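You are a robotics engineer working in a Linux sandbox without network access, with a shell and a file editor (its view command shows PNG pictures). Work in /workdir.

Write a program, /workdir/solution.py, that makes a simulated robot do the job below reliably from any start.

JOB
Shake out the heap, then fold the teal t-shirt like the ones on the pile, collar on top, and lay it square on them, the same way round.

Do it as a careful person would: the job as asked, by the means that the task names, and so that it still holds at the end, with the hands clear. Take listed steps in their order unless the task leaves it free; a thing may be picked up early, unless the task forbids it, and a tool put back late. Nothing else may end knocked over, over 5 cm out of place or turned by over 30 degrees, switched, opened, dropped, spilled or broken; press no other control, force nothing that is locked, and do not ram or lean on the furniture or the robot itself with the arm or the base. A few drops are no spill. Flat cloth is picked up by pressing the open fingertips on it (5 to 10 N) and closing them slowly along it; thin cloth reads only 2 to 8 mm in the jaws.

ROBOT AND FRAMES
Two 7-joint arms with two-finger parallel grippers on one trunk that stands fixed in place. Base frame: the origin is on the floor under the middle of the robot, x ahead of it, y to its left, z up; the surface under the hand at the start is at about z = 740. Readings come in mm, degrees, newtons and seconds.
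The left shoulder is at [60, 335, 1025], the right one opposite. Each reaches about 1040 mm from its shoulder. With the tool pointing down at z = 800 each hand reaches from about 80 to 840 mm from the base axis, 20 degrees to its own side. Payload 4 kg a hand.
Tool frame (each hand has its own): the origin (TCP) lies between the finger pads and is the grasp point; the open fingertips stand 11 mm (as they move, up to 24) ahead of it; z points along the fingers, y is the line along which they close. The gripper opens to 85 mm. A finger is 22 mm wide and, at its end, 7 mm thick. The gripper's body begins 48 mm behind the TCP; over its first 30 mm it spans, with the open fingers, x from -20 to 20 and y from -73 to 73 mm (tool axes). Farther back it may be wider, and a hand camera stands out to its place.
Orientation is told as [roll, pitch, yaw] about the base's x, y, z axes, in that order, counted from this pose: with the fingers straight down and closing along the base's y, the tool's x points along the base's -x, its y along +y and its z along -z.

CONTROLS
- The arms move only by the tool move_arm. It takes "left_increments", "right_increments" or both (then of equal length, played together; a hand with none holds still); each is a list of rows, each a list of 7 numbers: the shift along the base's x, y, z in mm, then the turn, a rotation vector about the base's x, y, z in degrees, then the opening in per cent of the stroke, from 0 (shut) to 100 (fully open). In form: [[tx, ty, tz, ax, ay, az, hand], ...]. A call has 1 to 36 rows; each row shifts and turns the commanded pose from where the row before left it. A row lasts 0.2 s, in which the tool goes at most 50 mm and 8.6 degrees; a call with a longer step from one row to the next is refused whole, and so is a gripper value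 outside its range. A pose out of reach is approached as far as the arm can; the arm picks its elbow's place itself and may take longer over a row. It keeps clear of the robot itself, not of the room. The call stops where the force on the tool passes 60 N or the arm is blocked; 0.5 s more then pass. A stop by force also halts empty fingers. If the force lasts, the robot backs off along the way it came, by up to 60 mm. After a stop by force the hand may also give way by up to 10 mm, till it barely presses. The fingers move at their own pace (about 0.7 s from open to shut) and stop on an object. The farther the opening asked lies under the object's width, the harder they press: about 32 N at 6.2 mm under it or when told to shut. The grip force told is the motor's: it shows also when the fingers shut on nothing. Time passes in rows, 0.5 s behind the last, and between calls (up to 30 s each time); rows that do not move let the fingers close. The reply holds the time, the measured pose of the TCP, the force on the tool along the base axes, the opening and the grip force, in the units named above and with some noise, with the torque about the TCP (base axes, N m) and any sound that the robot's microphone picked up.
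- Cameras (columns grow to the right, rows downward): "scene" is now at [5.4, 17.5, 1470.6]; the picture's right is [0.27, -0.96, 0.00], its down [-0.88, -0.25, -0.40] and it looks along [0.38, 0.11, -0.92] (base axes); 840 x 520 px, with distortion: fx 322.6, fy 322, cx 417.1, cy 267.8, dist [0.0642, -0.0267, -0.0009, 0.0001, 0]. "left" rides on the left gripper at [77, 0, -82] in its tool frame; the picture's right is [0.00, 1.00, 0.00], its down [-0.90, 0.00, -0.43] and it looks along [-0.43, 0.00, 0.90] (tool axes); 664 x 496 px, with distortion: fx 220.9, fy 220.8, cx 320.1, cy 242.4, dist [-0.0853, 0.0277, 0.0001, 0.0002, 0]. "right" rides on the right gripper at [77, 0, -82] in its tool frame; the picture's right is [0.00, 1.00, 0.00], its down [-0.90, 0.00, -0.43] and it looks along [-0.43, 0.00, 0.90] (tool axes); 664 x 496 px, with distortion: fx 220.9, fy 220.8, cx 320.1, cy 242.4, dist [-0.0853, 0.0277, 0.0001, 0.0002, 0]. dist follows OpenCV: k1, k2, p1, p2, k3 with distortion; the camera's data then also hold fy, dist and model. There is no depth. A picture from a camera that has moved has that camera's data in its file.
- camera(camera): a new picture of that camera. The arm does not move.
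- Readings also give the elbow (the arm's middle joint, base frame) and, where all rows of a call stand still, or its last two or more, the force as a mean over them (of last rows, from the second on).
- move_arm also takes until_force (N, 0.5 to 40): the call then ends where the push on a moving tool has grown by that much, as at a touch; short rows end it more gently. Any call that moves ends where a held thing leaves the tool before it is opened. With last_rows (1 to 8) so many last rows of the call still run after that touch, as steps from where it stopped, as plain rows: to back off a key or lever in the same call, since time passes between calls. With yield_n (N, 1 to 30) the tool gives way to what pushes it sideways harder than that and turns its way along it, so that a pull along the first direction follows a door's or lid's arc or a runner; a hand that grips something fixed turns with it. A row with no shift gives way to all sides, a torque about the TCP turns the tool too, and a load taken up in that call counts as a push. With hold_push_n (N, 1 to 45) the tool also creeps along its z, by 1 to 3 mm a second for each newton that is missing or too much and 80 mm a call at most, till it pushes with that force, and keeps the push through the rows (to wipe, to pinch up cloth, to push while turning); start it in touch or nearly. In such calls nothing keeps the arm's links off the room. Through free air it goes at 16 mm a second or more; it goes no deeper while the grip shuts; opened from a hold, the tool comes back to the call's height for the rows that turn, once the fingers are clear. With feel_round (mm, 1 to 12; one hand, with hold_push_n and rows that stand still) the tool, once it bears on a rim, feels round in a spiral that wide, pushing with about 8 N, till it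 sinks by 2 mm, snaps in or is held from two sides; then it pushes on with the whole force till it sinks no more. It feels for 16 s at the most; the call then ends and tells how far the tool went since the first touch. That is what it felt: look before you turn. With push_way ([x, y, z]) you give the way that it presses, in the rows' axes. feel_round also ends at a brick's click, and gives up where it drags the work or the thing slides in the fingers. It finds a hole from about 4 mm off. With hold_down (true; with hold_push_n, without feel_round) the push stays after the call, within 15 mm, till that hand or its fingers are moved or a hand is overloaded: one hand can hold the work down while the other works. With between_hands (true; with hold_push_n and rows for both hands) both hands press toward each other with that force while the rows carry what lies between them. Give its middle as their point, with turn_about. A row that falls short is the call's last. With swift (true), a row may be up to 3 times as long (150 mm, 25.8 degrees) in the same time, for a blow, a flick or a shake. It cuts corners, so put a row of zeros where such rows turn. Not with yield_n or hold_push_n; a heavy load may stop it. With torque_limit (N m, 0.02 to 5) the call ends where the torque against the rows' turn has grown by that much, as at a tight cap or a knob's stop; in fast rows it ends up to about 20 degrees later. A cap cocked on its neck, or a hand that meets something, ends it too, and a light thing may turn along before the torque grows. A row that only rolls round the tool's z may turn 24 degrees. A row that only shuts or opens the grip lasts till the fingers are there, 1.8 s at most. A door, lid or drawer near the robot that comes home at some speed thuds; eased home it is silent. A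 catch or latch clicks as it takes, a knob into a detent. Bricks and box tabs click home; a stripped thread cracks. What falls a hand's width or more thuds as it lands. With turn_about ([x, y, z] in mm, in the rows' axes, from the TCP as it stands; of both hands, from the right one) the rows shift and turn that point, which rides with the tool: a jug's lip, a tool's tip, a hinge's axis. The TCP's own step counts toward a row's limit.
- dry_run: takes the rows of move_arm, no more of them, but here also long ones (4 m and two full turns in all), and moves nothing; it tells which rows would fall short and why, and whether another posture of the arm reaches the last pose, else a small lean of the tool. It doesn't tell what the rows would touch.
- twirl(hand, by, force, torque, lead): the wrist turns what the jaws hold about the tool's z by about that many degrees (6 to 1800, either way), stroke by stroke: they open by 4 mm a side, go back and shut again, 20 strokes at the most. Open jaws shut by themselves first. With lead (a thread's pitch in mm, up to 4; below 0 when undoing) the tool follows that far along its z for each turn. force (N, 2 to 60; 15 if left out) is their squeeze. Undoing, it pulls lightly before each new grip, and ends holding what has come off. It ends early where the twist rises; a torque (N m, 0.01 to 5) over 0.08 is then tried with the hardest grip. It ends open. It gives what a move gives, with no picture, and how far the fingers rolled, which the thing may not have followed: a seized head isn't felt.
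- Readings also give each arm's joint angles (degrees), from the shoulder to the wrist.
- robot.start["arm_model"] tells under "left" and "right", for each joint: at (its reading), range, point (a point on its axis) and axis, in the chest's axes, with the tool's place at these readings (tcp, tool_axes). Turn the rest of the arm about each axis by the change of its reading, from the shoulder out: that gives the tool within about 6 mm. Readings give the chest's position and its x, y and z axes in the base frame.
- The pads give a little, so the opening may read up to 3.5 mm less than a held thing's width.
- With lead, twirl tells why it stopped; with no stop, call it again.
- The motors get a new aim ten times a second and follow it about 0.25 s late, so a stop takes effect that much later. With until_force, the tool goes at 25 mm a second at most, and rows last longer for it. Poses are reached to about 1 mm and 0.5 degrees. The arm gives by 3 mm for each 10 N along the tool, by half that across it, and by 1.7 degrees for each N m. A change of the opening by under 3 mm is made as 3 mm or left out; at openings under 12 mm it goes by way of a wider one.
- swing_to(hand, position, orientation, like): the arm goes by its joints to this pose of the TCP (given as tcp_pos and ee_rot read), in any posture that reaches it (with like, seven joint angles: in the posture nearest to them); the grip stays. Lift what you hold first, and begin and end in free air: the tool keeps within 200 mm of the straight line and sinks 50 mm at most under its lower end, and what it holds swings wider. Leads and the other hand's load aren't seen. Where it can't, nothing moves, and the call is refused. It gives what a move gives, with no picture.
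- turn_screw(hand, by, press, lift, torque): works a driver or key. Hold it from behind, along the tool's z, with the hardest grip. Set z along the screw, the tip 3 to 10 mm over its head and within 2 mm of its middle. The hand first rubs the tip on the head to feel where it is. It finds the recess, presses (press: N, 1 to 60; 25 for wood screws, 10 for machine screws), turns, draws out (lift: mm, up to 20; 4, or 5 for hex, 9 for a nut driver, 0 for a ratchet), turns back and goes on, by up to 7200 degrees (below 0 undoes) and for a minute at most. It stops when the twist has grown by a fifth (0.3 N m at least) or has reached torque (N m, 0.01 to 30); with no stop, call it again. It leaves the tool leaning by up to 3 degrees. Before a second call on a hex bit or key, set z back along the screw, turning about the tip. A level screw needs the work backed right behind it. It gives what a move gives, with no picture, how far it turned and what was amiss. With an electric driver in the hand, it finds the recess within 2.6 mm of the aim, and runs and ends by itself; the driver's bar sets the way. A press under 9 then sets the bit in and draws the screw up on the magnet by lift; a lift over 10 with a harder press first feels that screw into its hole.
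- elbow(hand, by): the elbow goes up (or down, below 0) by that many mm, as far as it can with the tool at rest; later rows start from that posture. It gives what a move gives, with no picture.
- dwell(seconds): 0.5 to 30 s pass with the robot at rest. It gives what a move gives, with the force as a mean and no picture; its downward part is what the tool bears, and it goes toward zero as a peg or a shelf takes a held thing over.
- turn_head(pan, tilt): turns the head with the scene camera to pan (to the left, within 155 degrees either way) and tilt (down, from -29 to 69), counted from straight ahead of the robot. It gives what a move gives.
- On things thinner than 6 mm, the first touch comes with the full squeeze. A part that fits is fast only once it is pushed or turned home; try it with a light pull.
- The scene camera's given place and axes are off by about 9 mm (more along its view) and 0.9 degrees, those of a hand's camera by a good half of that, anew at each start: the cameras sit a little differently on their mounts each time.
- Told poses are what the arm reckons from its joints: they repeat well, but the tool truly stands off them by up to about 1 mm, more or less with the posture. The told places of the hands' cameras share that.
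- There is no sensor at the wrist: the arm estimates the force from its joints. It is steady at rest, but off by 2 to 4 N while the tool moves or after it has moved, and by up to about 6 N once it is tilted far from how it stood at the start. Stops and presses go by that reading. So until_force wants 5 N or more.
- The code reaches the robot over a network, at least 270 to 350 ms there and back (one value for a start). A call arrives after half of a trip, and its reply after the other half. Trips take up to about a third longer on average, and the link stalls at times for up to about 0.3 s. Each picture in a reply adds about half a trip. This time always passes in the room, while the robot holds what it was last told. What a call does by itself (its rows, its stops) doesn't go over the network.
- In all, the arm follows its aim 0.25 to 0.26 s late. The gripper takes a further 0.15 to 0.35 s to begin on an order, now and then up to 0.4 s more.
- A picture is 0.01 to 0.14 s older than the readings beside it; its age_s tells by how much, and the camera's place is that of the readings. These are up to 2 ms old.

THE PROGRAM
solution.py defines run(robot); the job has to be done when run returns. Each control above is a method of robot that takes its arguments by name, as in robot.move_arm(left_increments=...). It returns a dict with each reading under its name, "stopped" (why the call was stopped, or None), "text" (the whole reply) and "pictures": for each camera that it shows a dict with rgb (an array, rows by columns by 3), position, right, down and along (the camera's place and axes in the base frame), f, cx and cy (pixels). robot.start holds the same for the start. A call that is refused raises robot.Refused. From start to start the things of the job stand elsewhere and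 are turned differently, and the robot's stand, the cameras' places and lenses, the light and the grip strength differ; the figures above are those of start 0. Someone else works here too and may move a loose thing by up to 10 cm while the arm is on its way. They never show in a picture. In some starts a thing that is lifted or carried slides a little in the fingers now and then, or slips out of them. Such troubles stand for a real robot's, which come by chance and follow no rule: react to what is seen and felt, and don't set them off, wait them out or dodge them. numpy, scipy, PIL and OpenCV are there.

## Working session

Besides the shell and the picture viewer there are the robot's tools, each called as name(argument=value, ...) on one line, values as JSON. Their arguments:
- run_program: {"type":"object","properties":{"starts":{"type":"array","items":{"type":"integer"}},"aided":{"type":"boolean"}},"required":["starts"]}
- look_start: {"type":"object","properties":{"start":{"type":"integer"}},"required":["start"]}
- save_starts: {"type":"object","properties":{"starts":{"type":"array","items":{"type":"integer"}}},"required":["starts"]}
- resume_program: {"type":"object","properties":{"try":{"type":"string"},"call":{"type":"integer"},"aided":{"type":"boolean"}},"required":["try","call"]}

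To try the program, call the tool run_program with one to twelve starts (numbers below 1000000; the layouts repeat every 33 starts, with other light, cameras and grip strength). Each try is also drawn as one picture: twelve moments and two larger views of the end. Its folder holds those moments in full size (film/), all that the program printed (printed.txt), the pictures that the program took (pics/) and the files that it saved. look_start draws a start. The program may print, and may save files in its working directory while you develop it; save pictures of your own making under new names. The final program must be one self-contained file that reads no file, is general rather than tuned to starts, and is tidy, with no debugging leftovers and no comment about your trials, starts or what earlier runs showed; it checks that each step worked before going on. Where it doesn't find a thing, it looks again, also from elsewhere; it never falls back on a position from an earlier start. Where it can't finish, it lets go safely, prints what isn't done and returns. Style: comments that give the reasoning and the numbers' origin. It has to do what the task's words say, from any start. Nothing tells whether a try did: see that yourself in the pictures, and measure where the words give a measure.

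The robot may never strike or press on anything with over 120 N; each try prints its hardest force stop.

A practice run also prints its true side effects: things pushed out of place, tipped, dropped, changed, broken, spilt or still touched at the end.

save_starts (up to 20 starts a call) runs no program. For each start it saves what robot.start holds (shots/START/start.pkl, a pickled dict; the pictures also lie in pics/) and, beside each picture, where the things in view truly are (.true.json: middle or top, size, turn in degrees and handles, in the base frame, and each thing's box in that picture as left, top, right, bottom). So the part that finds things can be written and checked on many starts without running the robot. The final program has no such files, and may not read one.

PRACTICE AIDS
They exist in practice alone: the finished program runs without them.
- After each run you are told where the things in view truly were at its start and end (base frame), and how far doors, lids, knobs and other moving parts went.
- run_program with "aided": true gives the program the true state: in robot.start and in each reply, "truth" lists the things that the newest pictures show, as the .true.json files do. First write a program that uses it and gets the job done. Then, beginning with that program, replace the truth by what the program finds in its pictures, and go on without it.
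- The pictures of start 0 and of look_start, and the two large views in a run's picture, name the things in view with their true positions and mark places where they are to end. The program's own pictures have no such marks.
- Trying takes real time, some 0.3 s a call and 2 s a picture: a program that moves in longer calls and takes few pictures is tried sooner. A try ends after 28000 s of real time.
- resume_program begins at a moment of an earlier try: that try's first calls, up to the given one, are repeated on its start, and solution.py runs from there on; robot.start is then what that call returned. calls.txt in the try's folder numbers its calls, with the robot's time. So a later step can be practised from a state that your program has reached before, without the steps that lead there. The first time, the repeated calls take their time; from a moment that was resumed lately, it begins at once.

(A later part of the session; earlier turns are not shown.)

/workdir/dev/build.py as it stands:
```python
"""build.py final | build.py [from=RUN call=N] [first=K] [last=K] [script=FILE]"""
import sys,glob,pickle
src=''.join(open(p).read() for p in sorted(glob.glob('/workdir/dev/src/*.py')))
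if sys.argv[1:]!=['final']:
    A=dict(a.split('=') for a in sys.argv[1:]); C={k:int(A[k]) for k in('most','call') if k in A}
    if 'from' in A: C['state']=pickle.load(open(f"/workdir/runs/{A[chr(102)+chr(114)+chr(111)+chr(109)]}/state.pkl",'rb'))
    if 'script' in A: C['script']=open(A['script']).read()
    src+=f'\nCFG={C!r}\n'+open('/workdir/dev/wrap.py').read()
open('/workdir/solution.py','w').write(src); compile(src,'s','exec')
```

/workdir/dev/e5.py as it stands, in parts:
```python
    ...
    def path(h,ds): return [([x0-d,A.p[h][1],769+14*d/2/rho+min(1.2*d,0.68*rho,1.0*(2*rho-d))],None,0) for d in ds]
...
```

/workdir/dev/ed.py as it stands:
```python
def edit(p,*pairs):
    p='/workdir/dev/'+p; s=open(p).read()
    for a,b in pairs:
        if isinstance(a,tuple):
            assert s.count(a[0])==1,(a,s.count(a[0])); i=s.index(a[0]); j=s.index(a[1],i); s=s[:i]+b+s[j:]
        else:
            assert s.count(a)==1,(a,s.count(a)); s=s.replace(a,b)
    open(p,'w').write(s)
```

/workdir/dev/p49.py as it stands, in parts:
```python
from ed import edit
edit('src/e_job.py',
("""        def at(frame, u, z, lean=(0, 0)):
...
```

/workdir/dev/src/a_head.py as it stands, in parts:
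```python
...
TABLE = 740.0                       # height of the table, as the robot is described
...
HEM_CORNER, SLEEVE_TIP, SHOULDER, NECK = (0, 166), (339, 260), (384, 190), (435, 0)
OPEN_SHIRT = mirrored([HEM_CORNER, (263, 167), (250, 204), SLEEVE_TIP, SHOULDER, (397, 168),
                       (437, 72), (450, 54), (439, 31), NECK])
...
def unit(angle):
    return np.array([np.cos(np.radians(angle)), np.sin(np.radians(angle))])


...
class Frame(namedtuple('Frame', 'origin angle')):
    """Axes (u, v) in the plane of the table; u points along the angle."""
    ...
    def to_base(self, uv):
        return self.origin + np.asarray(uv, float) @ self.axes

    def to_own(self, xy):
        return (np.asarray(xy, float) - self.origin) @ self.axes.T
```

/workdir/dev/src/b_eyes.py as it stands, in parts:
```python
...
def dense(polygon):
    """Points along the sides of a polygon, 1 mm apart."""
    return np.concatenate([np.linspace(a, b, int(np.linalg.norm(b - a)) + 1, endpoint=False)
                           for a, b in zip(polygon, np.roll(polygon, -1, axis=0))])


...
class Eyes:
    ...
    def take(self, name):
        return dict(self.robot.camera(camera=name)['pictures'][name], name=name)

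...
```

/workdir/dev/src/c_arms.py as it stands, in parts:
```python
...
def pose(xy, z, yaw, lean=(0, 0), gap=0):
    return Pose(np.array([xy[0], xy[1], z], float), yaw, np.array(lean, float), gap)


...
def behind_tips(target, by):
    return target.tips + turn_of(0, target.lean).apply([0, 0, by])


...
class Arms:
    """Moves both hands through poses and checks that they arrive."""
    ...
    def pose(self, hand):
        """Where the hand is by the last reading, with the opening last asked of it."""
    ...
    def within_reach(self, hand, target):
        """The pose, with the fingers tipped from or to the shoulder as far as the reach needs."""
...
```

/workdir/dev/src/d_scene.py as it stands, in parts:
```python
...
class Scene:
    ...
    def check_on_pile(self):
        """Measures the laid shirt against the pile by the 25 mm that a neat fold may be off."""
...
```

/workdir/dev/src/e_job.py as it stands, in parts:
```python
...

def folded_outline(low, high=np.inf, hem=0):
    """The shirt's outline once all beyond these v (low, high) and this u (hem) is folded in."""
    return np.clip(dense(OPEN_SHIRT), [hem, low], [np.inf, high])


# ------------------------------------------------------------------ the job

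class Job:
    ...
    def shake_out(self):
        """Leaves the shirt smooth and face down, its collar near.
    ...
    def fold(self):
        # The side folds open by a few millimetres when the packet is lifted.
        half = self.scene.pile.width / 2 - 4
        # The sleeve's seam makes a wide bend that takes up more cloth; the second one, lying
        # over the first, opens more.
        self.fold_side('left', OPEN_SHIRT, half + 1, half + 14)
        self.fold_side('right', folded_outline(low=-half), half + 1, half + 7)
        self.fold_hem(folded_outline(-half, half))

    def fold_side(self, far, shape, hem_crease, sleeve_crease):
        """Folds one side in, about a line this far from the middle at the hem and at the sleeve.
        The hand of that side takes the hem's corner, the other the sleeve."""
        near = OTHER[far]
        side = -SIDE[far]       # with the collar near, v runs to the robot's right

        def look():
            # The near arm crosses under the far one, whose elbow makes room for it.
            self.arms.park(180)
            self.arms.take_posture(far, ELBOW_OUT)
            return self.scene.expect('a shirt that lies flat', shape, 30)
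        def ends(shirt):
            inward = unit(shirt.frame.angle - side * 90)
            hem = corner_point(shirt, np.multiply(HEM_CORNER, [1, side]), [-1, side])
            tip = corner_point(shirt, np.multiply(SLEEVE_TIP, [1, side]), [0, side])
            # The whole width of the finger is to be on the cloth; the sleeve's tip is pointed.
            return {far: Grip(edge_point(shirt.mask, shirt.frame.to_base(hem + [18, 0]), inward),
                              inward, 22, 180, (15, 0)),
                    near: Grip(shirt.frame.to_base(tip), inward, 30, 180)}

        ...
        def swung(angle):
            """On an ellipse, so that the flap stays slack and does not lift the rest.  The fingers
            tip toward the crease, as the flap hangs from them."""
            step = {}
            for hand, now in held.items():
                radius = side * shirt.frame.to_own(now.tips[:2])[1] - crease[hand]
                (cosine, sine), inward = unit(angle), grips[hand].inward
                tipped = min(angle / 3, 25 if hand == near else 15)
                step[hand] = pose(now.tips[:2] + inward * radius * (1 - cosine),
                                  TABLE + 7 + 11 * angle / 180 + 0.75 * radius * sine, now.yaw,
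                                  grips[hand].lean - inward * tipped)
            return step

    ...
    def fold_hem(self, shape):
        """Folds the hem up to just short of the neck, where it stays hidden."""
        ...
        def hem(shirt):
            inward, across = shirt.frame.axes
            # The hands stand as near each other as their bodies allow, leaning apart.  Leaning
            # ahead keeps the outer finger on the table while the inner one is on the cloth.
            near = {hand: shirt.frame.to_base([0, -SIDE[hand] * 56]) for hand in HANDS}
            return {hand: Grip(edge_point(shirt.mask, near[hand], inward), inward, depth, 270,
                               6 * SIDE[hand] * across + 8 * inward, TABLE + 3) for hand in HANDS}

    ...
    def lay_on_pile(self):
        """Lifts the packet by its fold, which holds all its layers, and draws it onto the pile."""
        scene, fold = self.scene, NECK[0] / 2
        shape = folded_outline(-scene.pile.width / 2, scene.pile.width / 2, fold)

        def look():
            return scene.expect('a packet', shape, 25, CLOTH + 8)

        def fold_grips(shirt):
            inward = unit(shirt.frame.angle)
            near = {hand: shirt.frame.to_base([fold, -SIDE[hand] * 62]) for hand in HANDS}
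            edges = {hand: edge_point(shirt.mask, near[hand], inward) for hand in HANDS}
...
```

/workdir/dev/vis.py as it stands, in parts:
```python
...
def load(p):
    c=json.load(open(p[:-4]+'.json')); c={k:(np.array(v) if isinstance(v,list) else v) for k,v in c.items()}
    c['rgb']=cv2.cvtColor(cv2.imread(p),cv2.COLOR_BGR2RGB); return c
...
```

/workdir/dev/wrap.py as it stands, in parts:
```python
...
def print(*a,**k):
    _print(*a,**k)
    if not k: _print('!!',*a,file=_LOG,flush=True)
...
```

View /workdir/dev/s.jpg

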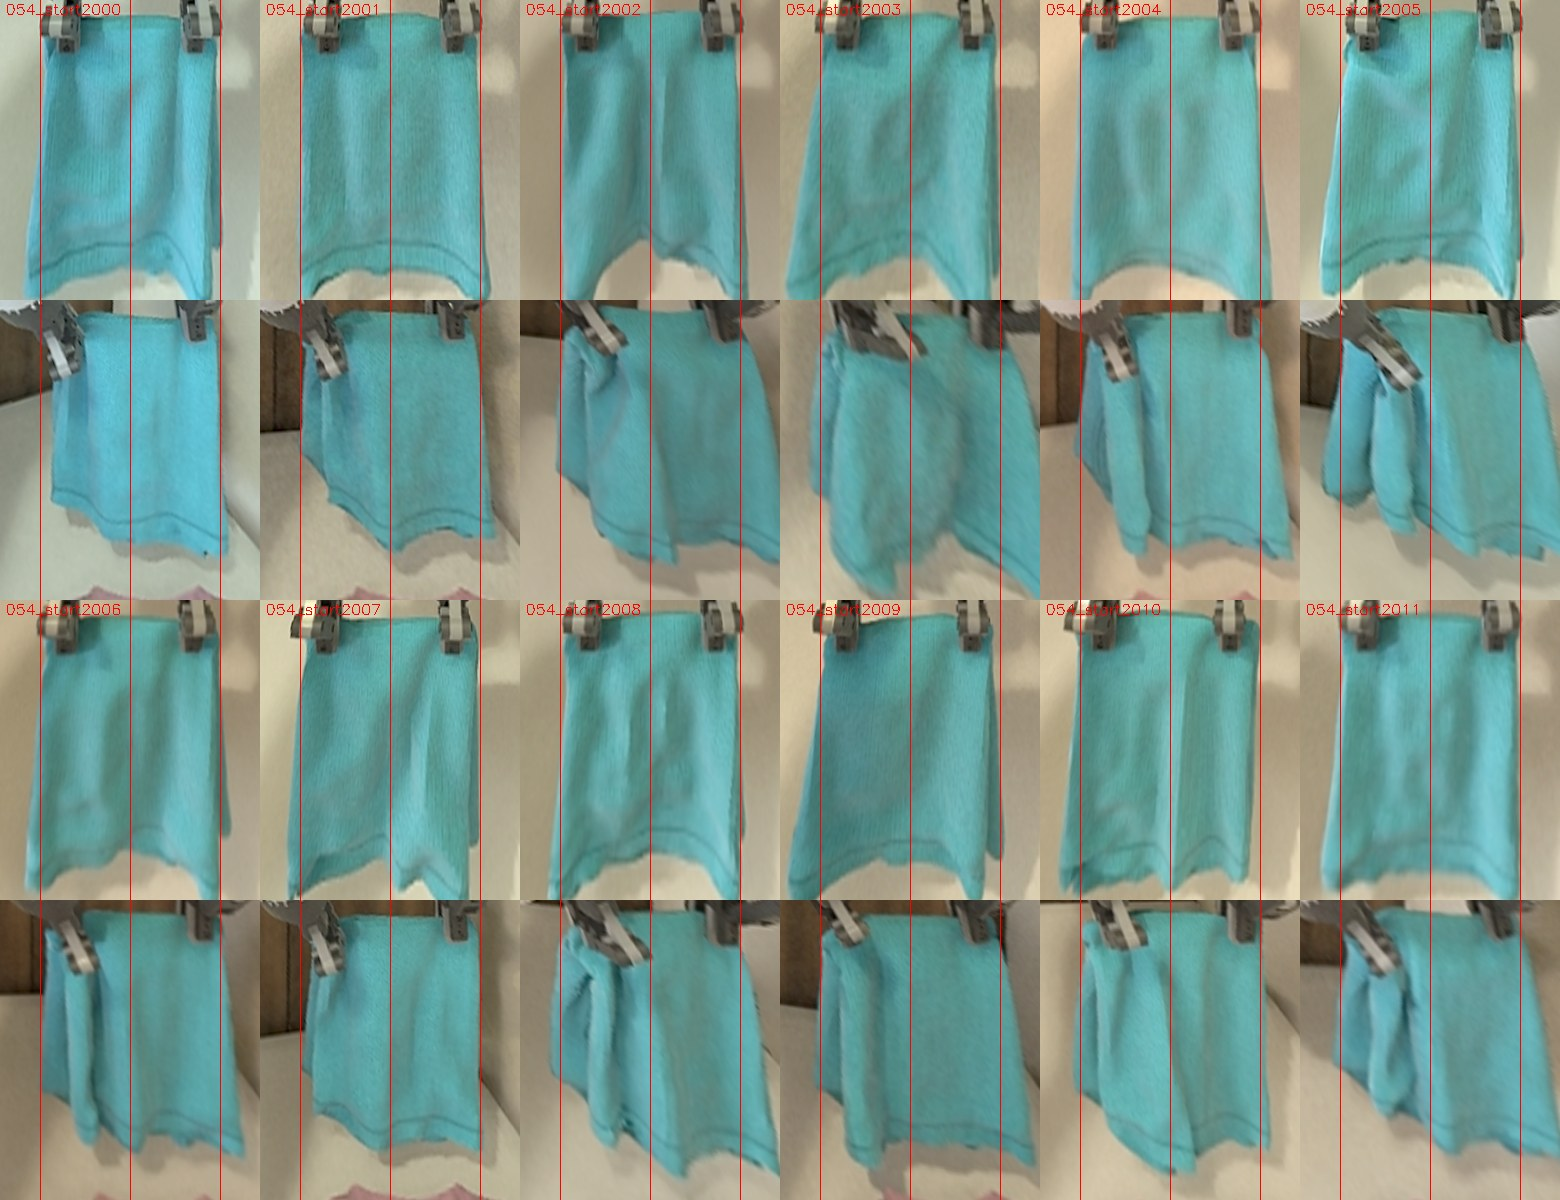

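```bash
cd /workdir/dev; ls -lt *.py | head -70 | awk '{print $6,$7,$8,$9,$5}'; for f in e5 e6 e7 e8 e9 e10 x1 x2 x3 x4 x5 x6; do echo "=== $f"; head -c 900 $f.py; done
```

```text
Dec 24 10:25 hp.py 1852
Dec 24 10:24 pk3.py 1336
Dec 24 10:23 end1.py 1423
Dec 24 09:33 h3.py 353
Dec 24 08:57 t9.py 697
Dec 24 08:57 gv.py 1660
Dec 24 07:48 h1.py 931
Dec 24 07:48 wrap.py 4135
Dec 24 07:48 p49.py 1158
Dec 24 07:47 t8.py 1288
Dec 24 07:47 hv.py 1621
Dec 24 07:18 h2.py 250
Dec 24 07:18 p48.py 1143
Dec 24 07:17 t7.py 487
Dec 24 07:17 pk2.py 932
Dec 24 07:16 t6.py 1227
Dec 24 06:59 build.py 625
Dec 24 06:59 p47.py 7235
Dec 24 05:46 t5.py 643
Dec 24 05:46 t4.py 758
Dec 24 05:22 ed.py 328
Dec 24 05:20 sq.py 1274
Dec 24 04:32 heap0.py 713
Dec 24 04:29 t3.py 812
Dec 24 04:16 pk.py 1085
Dec 24 03:51 hg.py 1214
Dec 24 03:05 end.py 1405
Dec 24 03:05 raw.py 713
Dec 24 02:32 hem.py 396
Dec 24 02:24 x6.py 1085
Dec 24 01:54 last.py 848
Dec 24 01:54 x5.py 472
Dec 24 01:50 fin.py 1718
Dec 24 01:05 x4.py 979
Dec 24 00:49 x3.py 1303
Dec 24 00:49 x2.py 1303
Dec 24 00:49 hang.py 814
Dec 24 00:44 seq.py 1389
Dec 24 00:44 ov.py 1357
Dec 24 00:44 off.py 1203
Dec 24 00:28 t2.py 905
Dec 24 00:28 t1.py 754
Dec 23 23:54 x1.py 582
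Dec 23 23:33 kin.py 1327
Dec 23 22:11 te.py 824
Dec 23 22:09 tp.py 1760
Dec 23 22:08 ext.py 1201
Dec 23 21:56 col.py 1453
Dec 23 21:35 e10.py 1657
Dec 23 21:31 crop.py 644
Dec 23 21:31 e9.py 734
Dec 23 21:27 e8.py 1687
Dec 23 21:21 e7.py 1554
Dec 23 21:15 e6.py 1004
Dec 23 21:15 lib0.py 4499
Dec 23 21:11 e5.py 1096
Dec 23 21:09 tab.py 537
Dec 23 21:04 e4.py 1184
Dec 23 21:00 e3.py 1232
Dec 23 20:52 e2.py 919
Dec 23 20:51 sheet.py 1066
Dec 23 20:48 e1.py 926
Dec 23 20:46 vis.py 1356
Dec 23 20:45 mont.py 702
=== e5
def run(robot):
    A=Arms(robot); A.g={h:42 for h in HANDS}; elbows(A); A.log('elbows')
    S={'left':1,'right':-1}; yc=29
    A.go(**{h:[([560,yc+S[h]*160,950],None,None)] for h in HANDS})
    spin(A,left=270,right=-270); A.log('spun')
    A.go(**{h:[([680,yc+S[h]*65,850],ori(-90*S[h],(0,-S[h]*6)),None)] for h in HANDS}); A.log('near')
    if not pinch(A,{h:((701,yc+S[h]*54),(-1,0),-90*S[h],(0,-S[h]*6)) for h in HANDS},depth=24,w=40,z0=774): return
    A.shot('left')
    x0=A.p['left'][0]; x1=305; rho=(x0-x1)/2
    def path(h,ds): return [([x0-d,A.p[h][1],769+14*d/2/rho+min(1.2*d,0.68*rho,1.0*(2*rho-d))],None,0) for d in ds]
    A.go(step=30,**{h:path(h,[20,0.57*rho,rho]) for h in HANDS}); A.log('apex'); A.shot('scene','left')
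    A.go(step=30,**{h:path(h,[1.32*rho,2*rho]) for h in HANDS}); A.log('over'); A.shot('left')
    A.go(step=15,**{h:[(None,None,28),(None,None,28),(A.p[h]+[-15,=== e6
def run(robot):
    A=Arms(robot); A.g={h:42 for h in HANDS}
    spin(A,right=180); elbows(A); A.log('elbows')
    h='right'; yc=29
    A.go(right=[([495,yc,900],ori(-90),None)])
    if not pinch(A,{h:((494,yc),(-1,0),-90,(0,0))},depth=30,w=50,z0=782): return
    A.shot('right')
    a=14; u=unit(a); C=np.array([537,-399.])
    A.go(step=30,right=[(A.p[h]+[-10,0,40],None,0),([330,yc,960],None,0),([400,yc,1050],None,0)]); A.log('hang'); A.shot('scene','right')
    def at(s,z,g=0): return ([*(C+u*s),z],ori(a-90),g)
    A.go(step=35,right=[at(130,1050),at(130,1015)]); A.log('over'); A.shot('scene')
    A.go(step=20,right=[at(110,985),at(30,915)]); A.log('half'); A.shot('right')
    A.go(step=20,right=[at(-60,830),at(-92,812)]); A.log('down'); A.shot('right')
    A.go(step=15,right=[at(-92,812,35),at(-92,812,35),at(-107,830,35),at(-112,900,35)]); A.log('released')
    A.go(right=[([*(C+u*60-[=== e7
def run(robot):
    A=Arms(robot); A.g={h:42 for h in HANDS}
    spin(A,right=180); elbows(A); A.log('elbows')
    yc=29; S={'left':1,'right':-1}; L={'left':(0,-24),'right':(0,0)}
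    A.go(**{h:[([300,yc+S[h]*70,880],ori(-90,L[h]),None)] for h in HANDS}); A.log('pre')
    if not pinch(A,{h:((264,yc+S[h]*62),(1,0),-90,L[h]) for h in HANDS},depth=42,w=58,z0=774): return
    A.shot('right','left')
    a=14; u=unit(a); C=np.array([537,-399.]); A.sync()
    off={h:A.p[h][1]-yc for h in HANDS}; dz={h:A.p[h][2]-A.p['right'][2] for h in HANDS}
    def pose(c,z,a=0,fw=0,g=0): return {h:([*(np.array(c)+unit(a+90)*off[h]),z+dz[h]],Rot.from_euler('z',a,degrees=True)*Rot.from_euler('y',-fw*(h=='left'),degrees=True)*ori(-90,L[h]),g) for h in HANDS}
    def seq(*ws,**kw): return A.go(**{h:[w[h] for w in ws] for h in HANDS},**kw)
    seq(pose((315,yc),810),pose((440,yc),950),pose((480,yc),1040),step=30)=== e8
def run(robot):
    A=Arms(robot); A.g={h:42 for h in HANDS}
    spin(A,right=180); elbows(A); A.log('elbows')
    yc=29; S={'left':1,'right':-1}; L={'left':(4,-3),'right':(4,3)}
    A.go(**{h:[([300,yc+S[h]*75,880],ori(-90,L[h]),None)] for h in HANDS}); A.log('pre')
    if not pinch(A,{h:((268,yc+S[h]*67),(1,0),-90,L[h]) for h in HANDS},depth=38,w=56,z0=770,push=8): return
    A.shot('right','left')
    a=14; u=unit(a); C=np.array([537,-399.]); A.sync()
    off={h:A.p[h][1]-yc for h in HANDS}
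    def pose(c,z,a=0,fw=0,sd=0,g=0):
        o={}
        for h in HANDS:
            R=ori(a-90,(fw,-3-sd)) if h=='left' else ori(a-90,(0,0))
            o[h]=(np.array([*(np.array(c)+unit(a+90)*off[h]),z-20])+R.apply([0,0,20]),R,g)
        return o
    def seq(*ws,**kw): return A.go(**{h:[w[h] for w in ws] for h in HANDS},**kw)
    seq(pose((315,yc),800),pose((350,yc),845,sd=4),step=30); A.log('l=== e9
def run(robot):
    A=Arms(robot); A.g={h:42 for h in HANDS}
    h='left'; w=56; g0=w/.85
    spin(A,left=-180); A.last=robot.elbow(hand=h,by=200); A.sync()
    A.go(left=[([300,100,880],ori(90),g0),([278,96,800],ori(90,(4,0)),g0)]); A.shot(h)
    A.go(left=[([276.5,96,769],None,g0)])
    A.play({h:[[0,0,0,0,0,0,g0]]*6},hold_push_n=8); A.log('pressed'); A.shot(h)
    gaps=[56,44,34,25,15,3]
    for a,b in zip(gaps,gaps[1:]):
        A.play({h:[[(a-b)/2,0,0,0,0,0,b/.85 if b>3 else 0],[0,0,0,0,0,0,b/.85 if b>3 else 0]]},hold_push_n=8); print(b,A.last['left_tcp_pos'],A.last['left_force'],A.last['left_finger_gap'],A.last['left_grasp_force']); A.shot(h)
    A.g[h]=0; A.go(left=[(A.p[h]+[10,0,40],None,0)]); A.shot(h); A.log('up')
=== e10
def run(robot):
    A=Arms(robot); A.g={h:42 for h in HANDS}
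    elbows(A); A.log('elbows')
    yc=29; S={'left':1,'right':-1}; L={'left':(5,0),'right':(5,0)}
    A.go(**{h:[([300,yc+S[h]*75,880],ori(-90*S[h],L[h]),None)] for h in HANDS}); A.log('pre')
    if not pinch(A,{h:((268,yc+S[h]*65),(1,0),-90*S[h],L[h]) for h in HANDS},depth=38,w=56,z0=768,push=9): return
    a=14; u=unit(a); C=np.array([537,-399.]); A.sync()
    off={h:A.p[h][1]-yc for h in HANDS}
    def pose(c,z,a=0,fw=0,sd=0,g=0):
        o={}
        for h in HANDS:
            R=ori(a-90,(fw,-sd)) if h=='left' else ori(a+90,(0,-sd*0.6))
            o[h]=(np.array([*(np.array(c)+unit(a+90)*off[h]),z-20])+R.apply([0,0,20]),R,g)
        return o
    def seq(*ws,**kw): return A.go(**{h:[w[h] for w in ws] for h in HANDS},**kw)
    seq(pose((315,yc),800),pose((350,yc),845),step=30); A.log('lift'); A.shot('scene','right','left')
=== x1
A=j.arms; L,R=A.pose('left'),A.pose('right'); middle=(L.tips[1]+R.tips[1])/2; half=(L.tips[1]-R.tips[1])/2
def at(x,h,lean=0,w=0): return {k:pose((x,middle+SIDE[k]*(half+w)),TABLE+h,SIDE[k]*62,(lean,0)) for k in HANDS}
W=4
A.carry(at(765,395,42,W),at(765,372,42,W),at(715,340,36,W),at(652,300,28,W),pace=30); j.eyes.take('scene')
A.carry(at(553,240,15,W),at(490,180,8,W),pace=30); j.eyes.take('scene')
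A.carry(at(423,110,0,W),at(372,40,0,W),at(350,10,0,W),pace=25); j.eyes.take('scene')
A.release({k:np.array([-0.3,0]) for k in HANDS}); A.withdraw(); j.find_shirt(OPEN_SHIRT,[180])
=== x2
A=j.arms; slope=28; G=(384,190); W=4; D,MG=30,14
def shoulders(shirt):
    grips={}
    for hand in HANDS:
        side=SIDE[hand]*np.sign(unit(shirt.frame.angle)[0]); inward=-unit(shirt.frame.angle+side*slope)
        grips[hand]=Grip(edge_point(shirt.mask,shirt.frame.to_base(np.multiply(G,[1,side])),inward),inward,D,90)
    return grips
A.park(90)
j.take_hold(lambda:j.expect('an open shirt',OPEN_SHIRT,40,range(0,360,20)),shoulders,margin=MG)
held={h:A.pose(h) for h in HANDS}; half=np.linalg.norm(held['left'].tips-held['right'].tips)/2
out=(held['left'].tips-held['right'].tips)/2/half
span=SLEEVE_TIP[1]; middle=min(max(0,points_of(j.pile.mask)[:,1].max()+span+40),j.table.left-span-80)
def at(x,h,lean=0,w=W): return {k:pose((j.table.back-x,middle+SIDE[k]*(half+w)),TABLE+h,SIDE[k]*(90-slope),(lean,0)) for k in HANDS}
A.carry({h:shifted(n,[0,0,40]+out*SIDE[h]*2) for h,n in held.items()},pa=== x3
A=j.arms; slope=28; G=(384,192); W=4; D,MG=36,-8
def shoulders(shirt):
    grips={}
    for hand in HANDS:
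        side=SIDE[hand]*np.sign(unit(shirt.frame.angle)[0]); inward=-unit(shirt.frame.angle+side*slope)
        grips[hand]=Grip(edge_point(shirt.mask,shirt.frame.to_base(np.multiply(G,[1,side])),inward),inward,D,90)
    return grips
A.park(90)
j.take_hold(lambda:j.expect('an open shirt',OPEN_SHIRT,40,range(0,360,20)),shoulders,margin=MG)
held={h:A.pose(h) for h in HANDS}; half=np.linalg.norm(held['left'].tips-held['right'].tips)/2
out=(held['left'].tips-held['right'].tips)/2/half
span=SLEEVE_TIP[1]; middle=min(max(0,points_of(j.pile.mask)[:,1].max()+span+40),j.table.left-span-80)
def at(x,h,lean=0,w=W): return {k:pose((j.table.back-x,middle+SIDE[k]*(half+w)),TABLE+h,SIDE[k]*(90-slope),(lean,0)) for k in HANDS}
A.carry({h:shifted(n,[0,0,40]+out*SIDE[h]*2) for h,n in held.items()},pa=== x4
A=j.arms
A.park(180)
def measure():
    shirt=j.find_shirt(OPEN_SHIRT,[170,180,190]); way=unit(shirt.frame.angle); F=shirt.frame
    sl=[(L-(edge_point(shirt.mask,F.to_base([L-10,v]),-way)-edge_point(shirt.mask,F.to_base([0,v]),way))@way) for v,L in((-120,420),(0,435),(120,420))]
    print('slack',np.round(sl)); return shirt,way,F,sl[1]
shirt,way,F,slack=measure()
e=edge_point(shirt.mask,F.to_base([425,0]),-way); h=edge_point(shirt.mask,F.to_base([0,0]),way)
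near,far='right','left'
j.set_down({near:pose(e-30*way,TABLE+8,SIDE[near]*180,gap=85),far:pose(h+70*way,TABLE+8,SIDE[far]*180,(12,0),gap=85)},6)
A.stroke({near:way*(slack+6),far:0*way},6); A.lift_off([far,near]); A.withdraw()
shirt,way,F,slack=measure()
P={k:edge_point(shirt.mask,F.to_base([420,-SIDE[k]*115]),-way)-34*way for k in HANDS}
j.set_down({k:pose(P[k],TABLE+8,SIDE[k]*180,gap=50) for k in HANDS},6)
A.stroke({k:20*way+SIDE[k]=== x5
A=j.arms; A.gap={h:0 for h in HANDS}; way=unit(-177.6)
j.eyes.take('left')
now={h:A.pose(h)._replace(gap=26) for h in HANDS}
A.move(now,now,now,pace=16); j.eyes.take('left')
A.move({h:shifted(now[h],[*way*25,2]) for h in HANDS},pace=10); j.eyes.take('left')
A.move({h:shifted(now[h],[*way*55,4]) for h in HANDS},pace=10); j.eyes.take('left')
A.move({h:shifted(now[h],[*way*60,60]) for h in HANDS},pace=20); j.eyes.take('left')
A.withdraw(); j.find_shirt(OPEN_SHIRT,[180])
=== x6
A=j.arms; F=j.pile.frame; C=F.origin
A.park(90)
A.move({'left':pose(C+[0,190],TABLE+60,90,(0,0),gap=85)}) if 0 else None
A.move({'left':pose(C+[0,140],TABLE+100,90,(0,0),gap=85)}); A.move({'left':pose(C+[0,140],TABLE+20,90,(0,-50),gap=85)}) if 0 else None
A.move({'left':pose(C+[0,270],TABLE+15,90,(0,0),gap=85)}); j.eyes.take('left')
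A.move({'left':pose(C+[0,270],TABLE+150,90,(0,0),gap=85)}); A.park(0)
A.move({'right':pose(C+[240,0],TABLE+120,-180,(0,0),gap=85)}) if 0 else None
A.move({'right':pose(C+[260,0],TABLE+120,0,(0,0),gap=85)}); A.move({'right':pose(C+[260,0],TABLE+15,0,(0,0),gap=85)}); j.eyes.take('right')
A.move({'right':pose(C+[260,0],TABLE+150,0,(0,0),gap=85)}); A.park(180)
# press the fold and the middle
for u in(-85,-20):
    T={'left':pose(F.to_base([u,62]),826,180,gap=66),'right':pose(F.to_base([u,-62]),826,-180,gap=66)}
    T={'right':pose(F.to_base([u,0]),822,-180,gap=85
```

```bash
cd /workdir/dev; ls ../runs/054_start2004 ../runs/054_start2004/film; ls ../shots | tr '\n' ' '; ls ../shots/0 ../shots/0/pics; cat > t10.py <<'EOF'
exec(open('/workdir/dev/off.py').read())
class R: start=pickle.load(open('/workdir/shots/0/start.pkl','rb'))
A=Arms(R); print(A.nearest,A.farthest,A.hand_length,A.shoulder)
for s in range(33):
    fs=glob.glob(f'/workdir/shots/{s}/pics/*scene.true.json')+glob.glob(f'/workdir/shots/{s}/*scene.true.json')
    if not fs: continue
    T=json.load(open(fs[0])); T=T if isinstance(T,list) else T.get('things',T)
    t=[t for t in T if 'pink' in t['name']]
    if not t: continue
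    t=t[0]; F=Frame(np.array(t['centre'][:2]),t['yaw']+90); out=[]
    for part,h in((-0.05,225),(0.1,189),(0.525,123),(0.875,48),(1,20)):
        u=112+12-part*217; P=pose(F.to_base([u,62]),782+h,270)
        l=A.within_reach('left',P).lean
        fw=next((a for a in range(90) if np.linalg.norm(behind_tips(P._replace(lean=a*unit(F.angle)),A.hand_length)-A.shoulder['left'])<=A.farthest),99)
        l30=A.within_reach('left',P._replace(lean=30*unit(F.angle))).lean
        out.append(f"side{l@unit(F.angle+90):4.0f} fw{fw:3d} s30{l30@unit(F.angle+90):4.0f}")
    print(f'{s:2d}',np.round(F.origin),f'{F.angle:4.0f}',' | '.join(out))
EOF
python3 t10.py
```

```text
../runs/054_start2004:
calls.txt
film
film.png
log.txt
pics
printed.txt
solution.py
state.pkl

../runs/054_start2004/film:
00_0s.png
01_50s.png
02_115s.png
03_157s.png
04_210s.png
05_265s.png
06_363s.png
07_410s.png
08_457s.png
09_504s.png
10_596s.png
11_632s.png
0 1 10 100 101 102 103 104 105 106 107 108 109 11 110 111 112 113 114 115 116 117 118 119 12 120 121 122 123 124 125 126 127 128 129 13 130 131 132 133 134 135 136 137 138 139 14 140 141 142 143 144 145 146 147 148 149 15 150 151 152 153 154 155 156 157 158 159 16 17 18 19 2 20 21 22 23 24 25 26 27 28 29 3 30 31 32 33 34 4 5 6 66 7 8 9 ../shots/0:
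pics
start.pkl

../shots/0/pics:
000_left.json
000_left.png
000_left.true.json
000_right.json
000_right.png
000_right.true.json
000_scene.json
000_scene.png
000_scene.true.json
281.5606413733472 710.7094703626723 331.50008077543373 {'left': array([  59.36708,  335.3881 , 1024.8    ]), 'right': array([  57.33304, -334.81152, 1024.8    ])}
 0 [ 537. -399.]   14 side -34 fw 99 s30 -23 | side -30 fw 99 s30 -21 | side -22 fw 99 s30 -15 | side -17 fw 99 s30 -12 | side -16 fw 99 s30 -11
 1 [ 477. -346.]  -21 side -19 fw 47 s30  -7 | side -16 fw 39 s30  -3 | side  -9 fw 20 s30   0 | side  -2 fw  3 s30   0 | side   0 fw  0 s30   0
 2 [ 535. -407.]  -13 side -31 fw 78 s30 -17 | side -27 fw 64 s30 -13 | side -19 fw 41 s30  -5 | side -12 fw 24 s30  -0 | side  -9 fw 18 s30  -0
 3 [ 441. -406.]  -11 side -27 fw 61 s30 -13 | side -24 fw 52 s30  -9 | side -15 fw 31 s30  -1 | side  -7 fw 14 s30   0 | side  -4 fw  8 s30   0
 4 [ 474. -519.]    8 side -46 fw 99 s30 -37 | side -43 fw 99 s30 -34 | side -35 fw 99 s30 -29 | side -30 fw 99 s30 -26 | side -28 fw 99 s30 -25
 5 [ 418. -393.]   10 side -24 fw 99 s30 -13 | side -21 fw 99 s30 -11 | side -13 fw 99 s30  -6 | side  -7 fw 99 s30  -3 | side  -5 fw 99 s30  -2
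 6 [ 410. -454.]  -10 side -31 fw 99 s30 -17 | side -28 fw 71 s30 -14 | side -19 fw 46 s30  -6 | side -12 fw 29 s30   0 | side  -9 fw 23 s30   0
 7 [ 424. -418.]  -11 side -28 fw 63 s30 -13 | side -24 fw 54 s30 -10 | side -15 fw 33 s30  -2 | side  -7 fw 16 s30   0 | side  -5 fw 10 s30   0
 8 [ 479. -423.]    0 side -33 fw 99 s30 -20 | side -29 fw 99 s30 -16 | side -20 fw 62 s30  -9 | side -13 fw 42 s30  -4 | side -11 fw 36 s30  -2
 9 [ 417. -378.]   15 side -21 fw 99 s30 -12 | side -18 fw 99 s30  -9 | side -11 fw 99 s30  -6 | side  -5 fw 99 s30  -4 | side  -4 fw 99 s30  -4
10 [ 428. -423.]    6 side -29 fw 99 s30 -17 | side -26 fw 99 s30 -15 | side -18 fw 99 s30  -9 | side -11 fw 99 s30  -6 | side -10 fw 99 s30  -5
11 [ 565. -429.]    1 side -40 fw 99 s30 -26 | side -35 fw 99 s30 -22 | side -27 fw 99 s30 -15 | side -20 fw 99 s30  -9 | side -17 fw 99 s30  -7
12 [ 463. -443.]    2 side -34 fw 99 s30 -21 | side -31 fw 99 s30 -18 | side -22 fw 99 s30 -11 | side -16 fw 99 s30  -7 | side -13 fw 99 s30  -6
13 [ 451. -366.]    3 side -24 fw 58 s30 -10 | side -21 fw 49 s30  -7 | side -11 fw 29 s30  -0 | side  -4 fw 10 s30  -0 | side  -2 fw  4 s30  -0
14 [ 497. -425.]   -6 side -33 fw 99 s30 -19 | side -30 fw 80 s30 -15 | side -21 fw 50 s30  -7 | side -13 fw 32 s30  -1 | side -11 fw 26 s30  -0
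15 [ 378. -373.]   -7 side -21 fw 45 s30  -7 | side -17 fw 36 s30  -3 | side  -7 fw 17 s30   0 | side   0 fw  0 s30   0 | side   0 fw  0 s30   0
16 [ 470. -341.]   -9 side -22 fw 46 s30  -8 | side -18 fw 38 s30  -4 | side  -9 fw 19 s30   0 | side  -1 fw  2 s30   0 | side   0 fw  0 s30   0
17 [ 515. -390.]   11 side -32 fw 99 s30 -20 | side -28 fw 99 s30 -17 | side -19 fw 99 s30 -11 | side -13 fw 99 s30  -7 | side -12 fw 99 s30  -6
18 [ 362. -480.]    2 side -33 fw 99 s30 -22 | side -30 fw 99 s30 -20 | side -22 fw 99 s30 -14 | side -16 fw 99 s30 -11 | side -15 fw 99 s30 -11
19 [ 400. -415.]   -4 side -27 fw 66 s30 -13 | side -23 fw 56 s30 -10 | side -15 fw 36 s30  -3 | side  -7 fw 18 s30  -0 | side  -5 fw 12 s30  -0
20 [ 457. -395.]  -19 side -24 fw 56 s30 -11 | side -21 fw 47 s30  -7 | side -13 fw 27 s30   0 | side  -5 fw 11 s30   0 | side  -3 fw  5 s30   0
21 [ 507. -414.]   -6 side -32 fw 99 s30 -18 | side -29 fw 72 s30 -15 | side -20 fw 46 s30  -6 | side -12 fw 29 s30  -0 | side -10 fw 23 s30  -0
22 [ 423. -429.]    5 side -30 fw 99 s30 -18 | side -26 fw 99 s30 -15 | side -18 fw 99 s30  -9 | side -11 fw 99 s30  -6 | side -10 fw 99 s30  -5
23 [ 377. -377.]   14 side -19 fw 76 s30  -9 | side -15 fw 99 s30  -7 | side  -8 fw 99 s30  -3 | side  -3 fw 99 s30  -2 | side  -1 fw 99 s30  -2
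24 [ 497. -398.]   -9 side -29 fw 68 s30 -15 | side -26 fw 58 s30 -11 | side -17 fw 37 s30  -3 | side  -9 fw 20 s30   0 | side  -6 fw 14 s30   0
25 [ 504. -513.]   10 side -47 fw 99 s30 -38 | side -44 fw 99 s30 -35 | side -37 fw 99 s30 -30 | side -31 fw 99 s30 -28 | side -29 fw 99 s30 -27
26 [ 478. -386.]   -3 side -28 fw 65 s30 -14 | side -24 fw 56 s30 -11 | side -15 fw 35 s30  -2 | side  -8 fw 18 s30   0 | side  -5 fw 12 s30   0
27 [ 513. -355.]  -10 side -25 fw 56 s30 -11 | side -21 fw 47 s30  -8 | side -13 fw 27 s30   0 | side  -5 fw 10 s30   0 | side  -2 fw  5 s30   0
28 [ 390. -417.]    6 side -26 fw 99 s30 -15 | side -22 fw 99 s30 -12 | side -14 fw 99 s30  -7 | side  -8 fw 99 s30  -3 | side  -7 fw 99 s30  -3
29 [ 515. -367.]    8 side -29 fw 99 s30 -16 | side -25 fw 76 s30 -13 | side -17 fw 51 s30  -5 | side  -9 fw 33 s30  -1 | side  -7 fw 26 s30   0
30 [ 377. -336.]   -3 side -16 fw 35 s30  -2 | side -13 fw 27 s30   0 | side  -3 fw  6 s30   0 | side   0 fw  0 s30   0 | side   0 fw  0 s30   0
31 [ 445. -491.]    1 side -40 fw 99 s30 -28 | side -36 fw 99 s30 -25 | side -28 fw 99 s30 -18 | side -21 fw 99 s30 -14 | side -20 fw 99 s30 -13
32 [ 519. -399.]  -17 side -28 fw 67 s30 -14 | side -24 fw 57 s30 -11 | side -16 fw 35 s30  -2 | side  -9 fw 19 s30  -0 | side  -7 fw 13 s30  -0
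```

```bash
cd /workdir/dev; mkdir -p old/v054; cp src/*.py old/v054/; cat > /tmp/e.py <<'EOF'
import sys; sys.path.insert(0,'/workdir/dev')
from ed import edit
edit('src/e_job.py',
 (("def folded_outline(low","# ------------------------------------------------------------------ the job"),
'''# The hem's side folds spring open while the packet hangs.  So that they stay hidden under the
# collar's half, the creases slant inward by this angle: 12 mm from the sleeve's tip to the hem.
TAPER = 2


def folded_outline(half, sides=(-1, 1), hem=0):
    """The shirt's outline once these sides are folded in to half and the hem up at this u."""
    u, v = dense(OPEN_SHIRT).T
    u = np.maximum(u, hem)
    crease = half - np.tan(np.radians(TAPER)) * (SLEEVE_TIP[0] - u)
    for side in sides:
        v = side * np.minimum(side * v, crease)
    return np.c_[u, v]


'''),
 ("""        self.fold_side('left', OPEN_SHIRT, half + 1, half + 14)
        self.fold_side('right', folded_outline(low=-half), half + 1, half + 7)
        self.fold_hem(folded_outline(-half, half))
""","""        self.fold_side('left', OPEN_SHIRT, half + 1, half + 14)
        self.fold_side('right', folded_outline(half, sides=[-1]), half + 1, half + 7)
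        self.fold_hem(folded_outline(half))
"""),
 ('''        """Folds one side in, about a line this far from the middle at the hem and at the sleeve.
        The hand of that side takes the hem's corner, the other the sleeve."""''',
  '''        """Folds one side in.  The hand of that side takes the hem's corner, the other the sleeve;
        each swings about a crease that passes the sleeve this far from the middle."""'''),
 ("inward = unit(shirt.frame.angle - side * 90)","inward = unit(shirt.frame.angle - side * (90 - TAPER))"),
 ("""                radius = side * shirt.frame.to_own(now.tips[:2])[1] - crease[hand]
                (cosine, sine), inward = unit(angle), grips[hand].inward
""","""                (cosine, sine), inward = unit(angle), grips[hand].inward
                on_crease = shirt.frame.to_base([SLEEVE_TIP[0], side * crease[hand]])
                radius = (on_crease - now.tips[:2]) @ inward
"""),
 ("shape = folded_outline(-scene.pile.width / 2, scene.pile.width / 2, fold)","shape = folded_outline(scene.pile.width / 2, hem=fold)"))
EOF
python3 /tmp/e.py; cat > k1.py <<'EOF'
# whole job, with pictures while the packet is laid
_carry=Arms.carry
def carry(a,*steps,**k):
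    _carry(a,*steps,**k)
    fr=_sys._getframe(1)
    if fr.f_code.co_name=='lay_on_pile' and k.get('pace')==20:
        for n in (('scene',) if a.pose('right').tips[2]>TABLE+110 else ('scene','left','right')): j.scene.eyes.take(n)
Arms.carry=carry
j.shake_out(); j.fold(); j.lay_on_pile(); print('off',j.scene.check_on_pile())
EOF
python3 build.py script=k1.py; python3 - <<'EOF'
exec(open('/workdir/dev/off.py').read())
o=folded_outline(87,[-1]); print(o[o[:,0]==0].min(0),o.min(0),o.max(0)); o=folded_outline(87,hem=218); print(o[o[:,0]==218].min(0),o.min(0),o.max(0))
for side in(-1,1):
    F=Frame(np.zeros(2),0); inward=unit(-side*88); print(inward,(F.to_base([339,side*88])-F.to_base([18,side*150]))@inward)
EOF
```

```text
[  0.         -75.16185914] [  0.        -90.1561724] [450. 260.]
[218.         -82.77458689] [218.        -90.1561724] [450.         90.1561724]
[0.0348995  0.99939083] 73.16496971668678
[ 0.0348995  -0.99939083] 73.16496971668678
```

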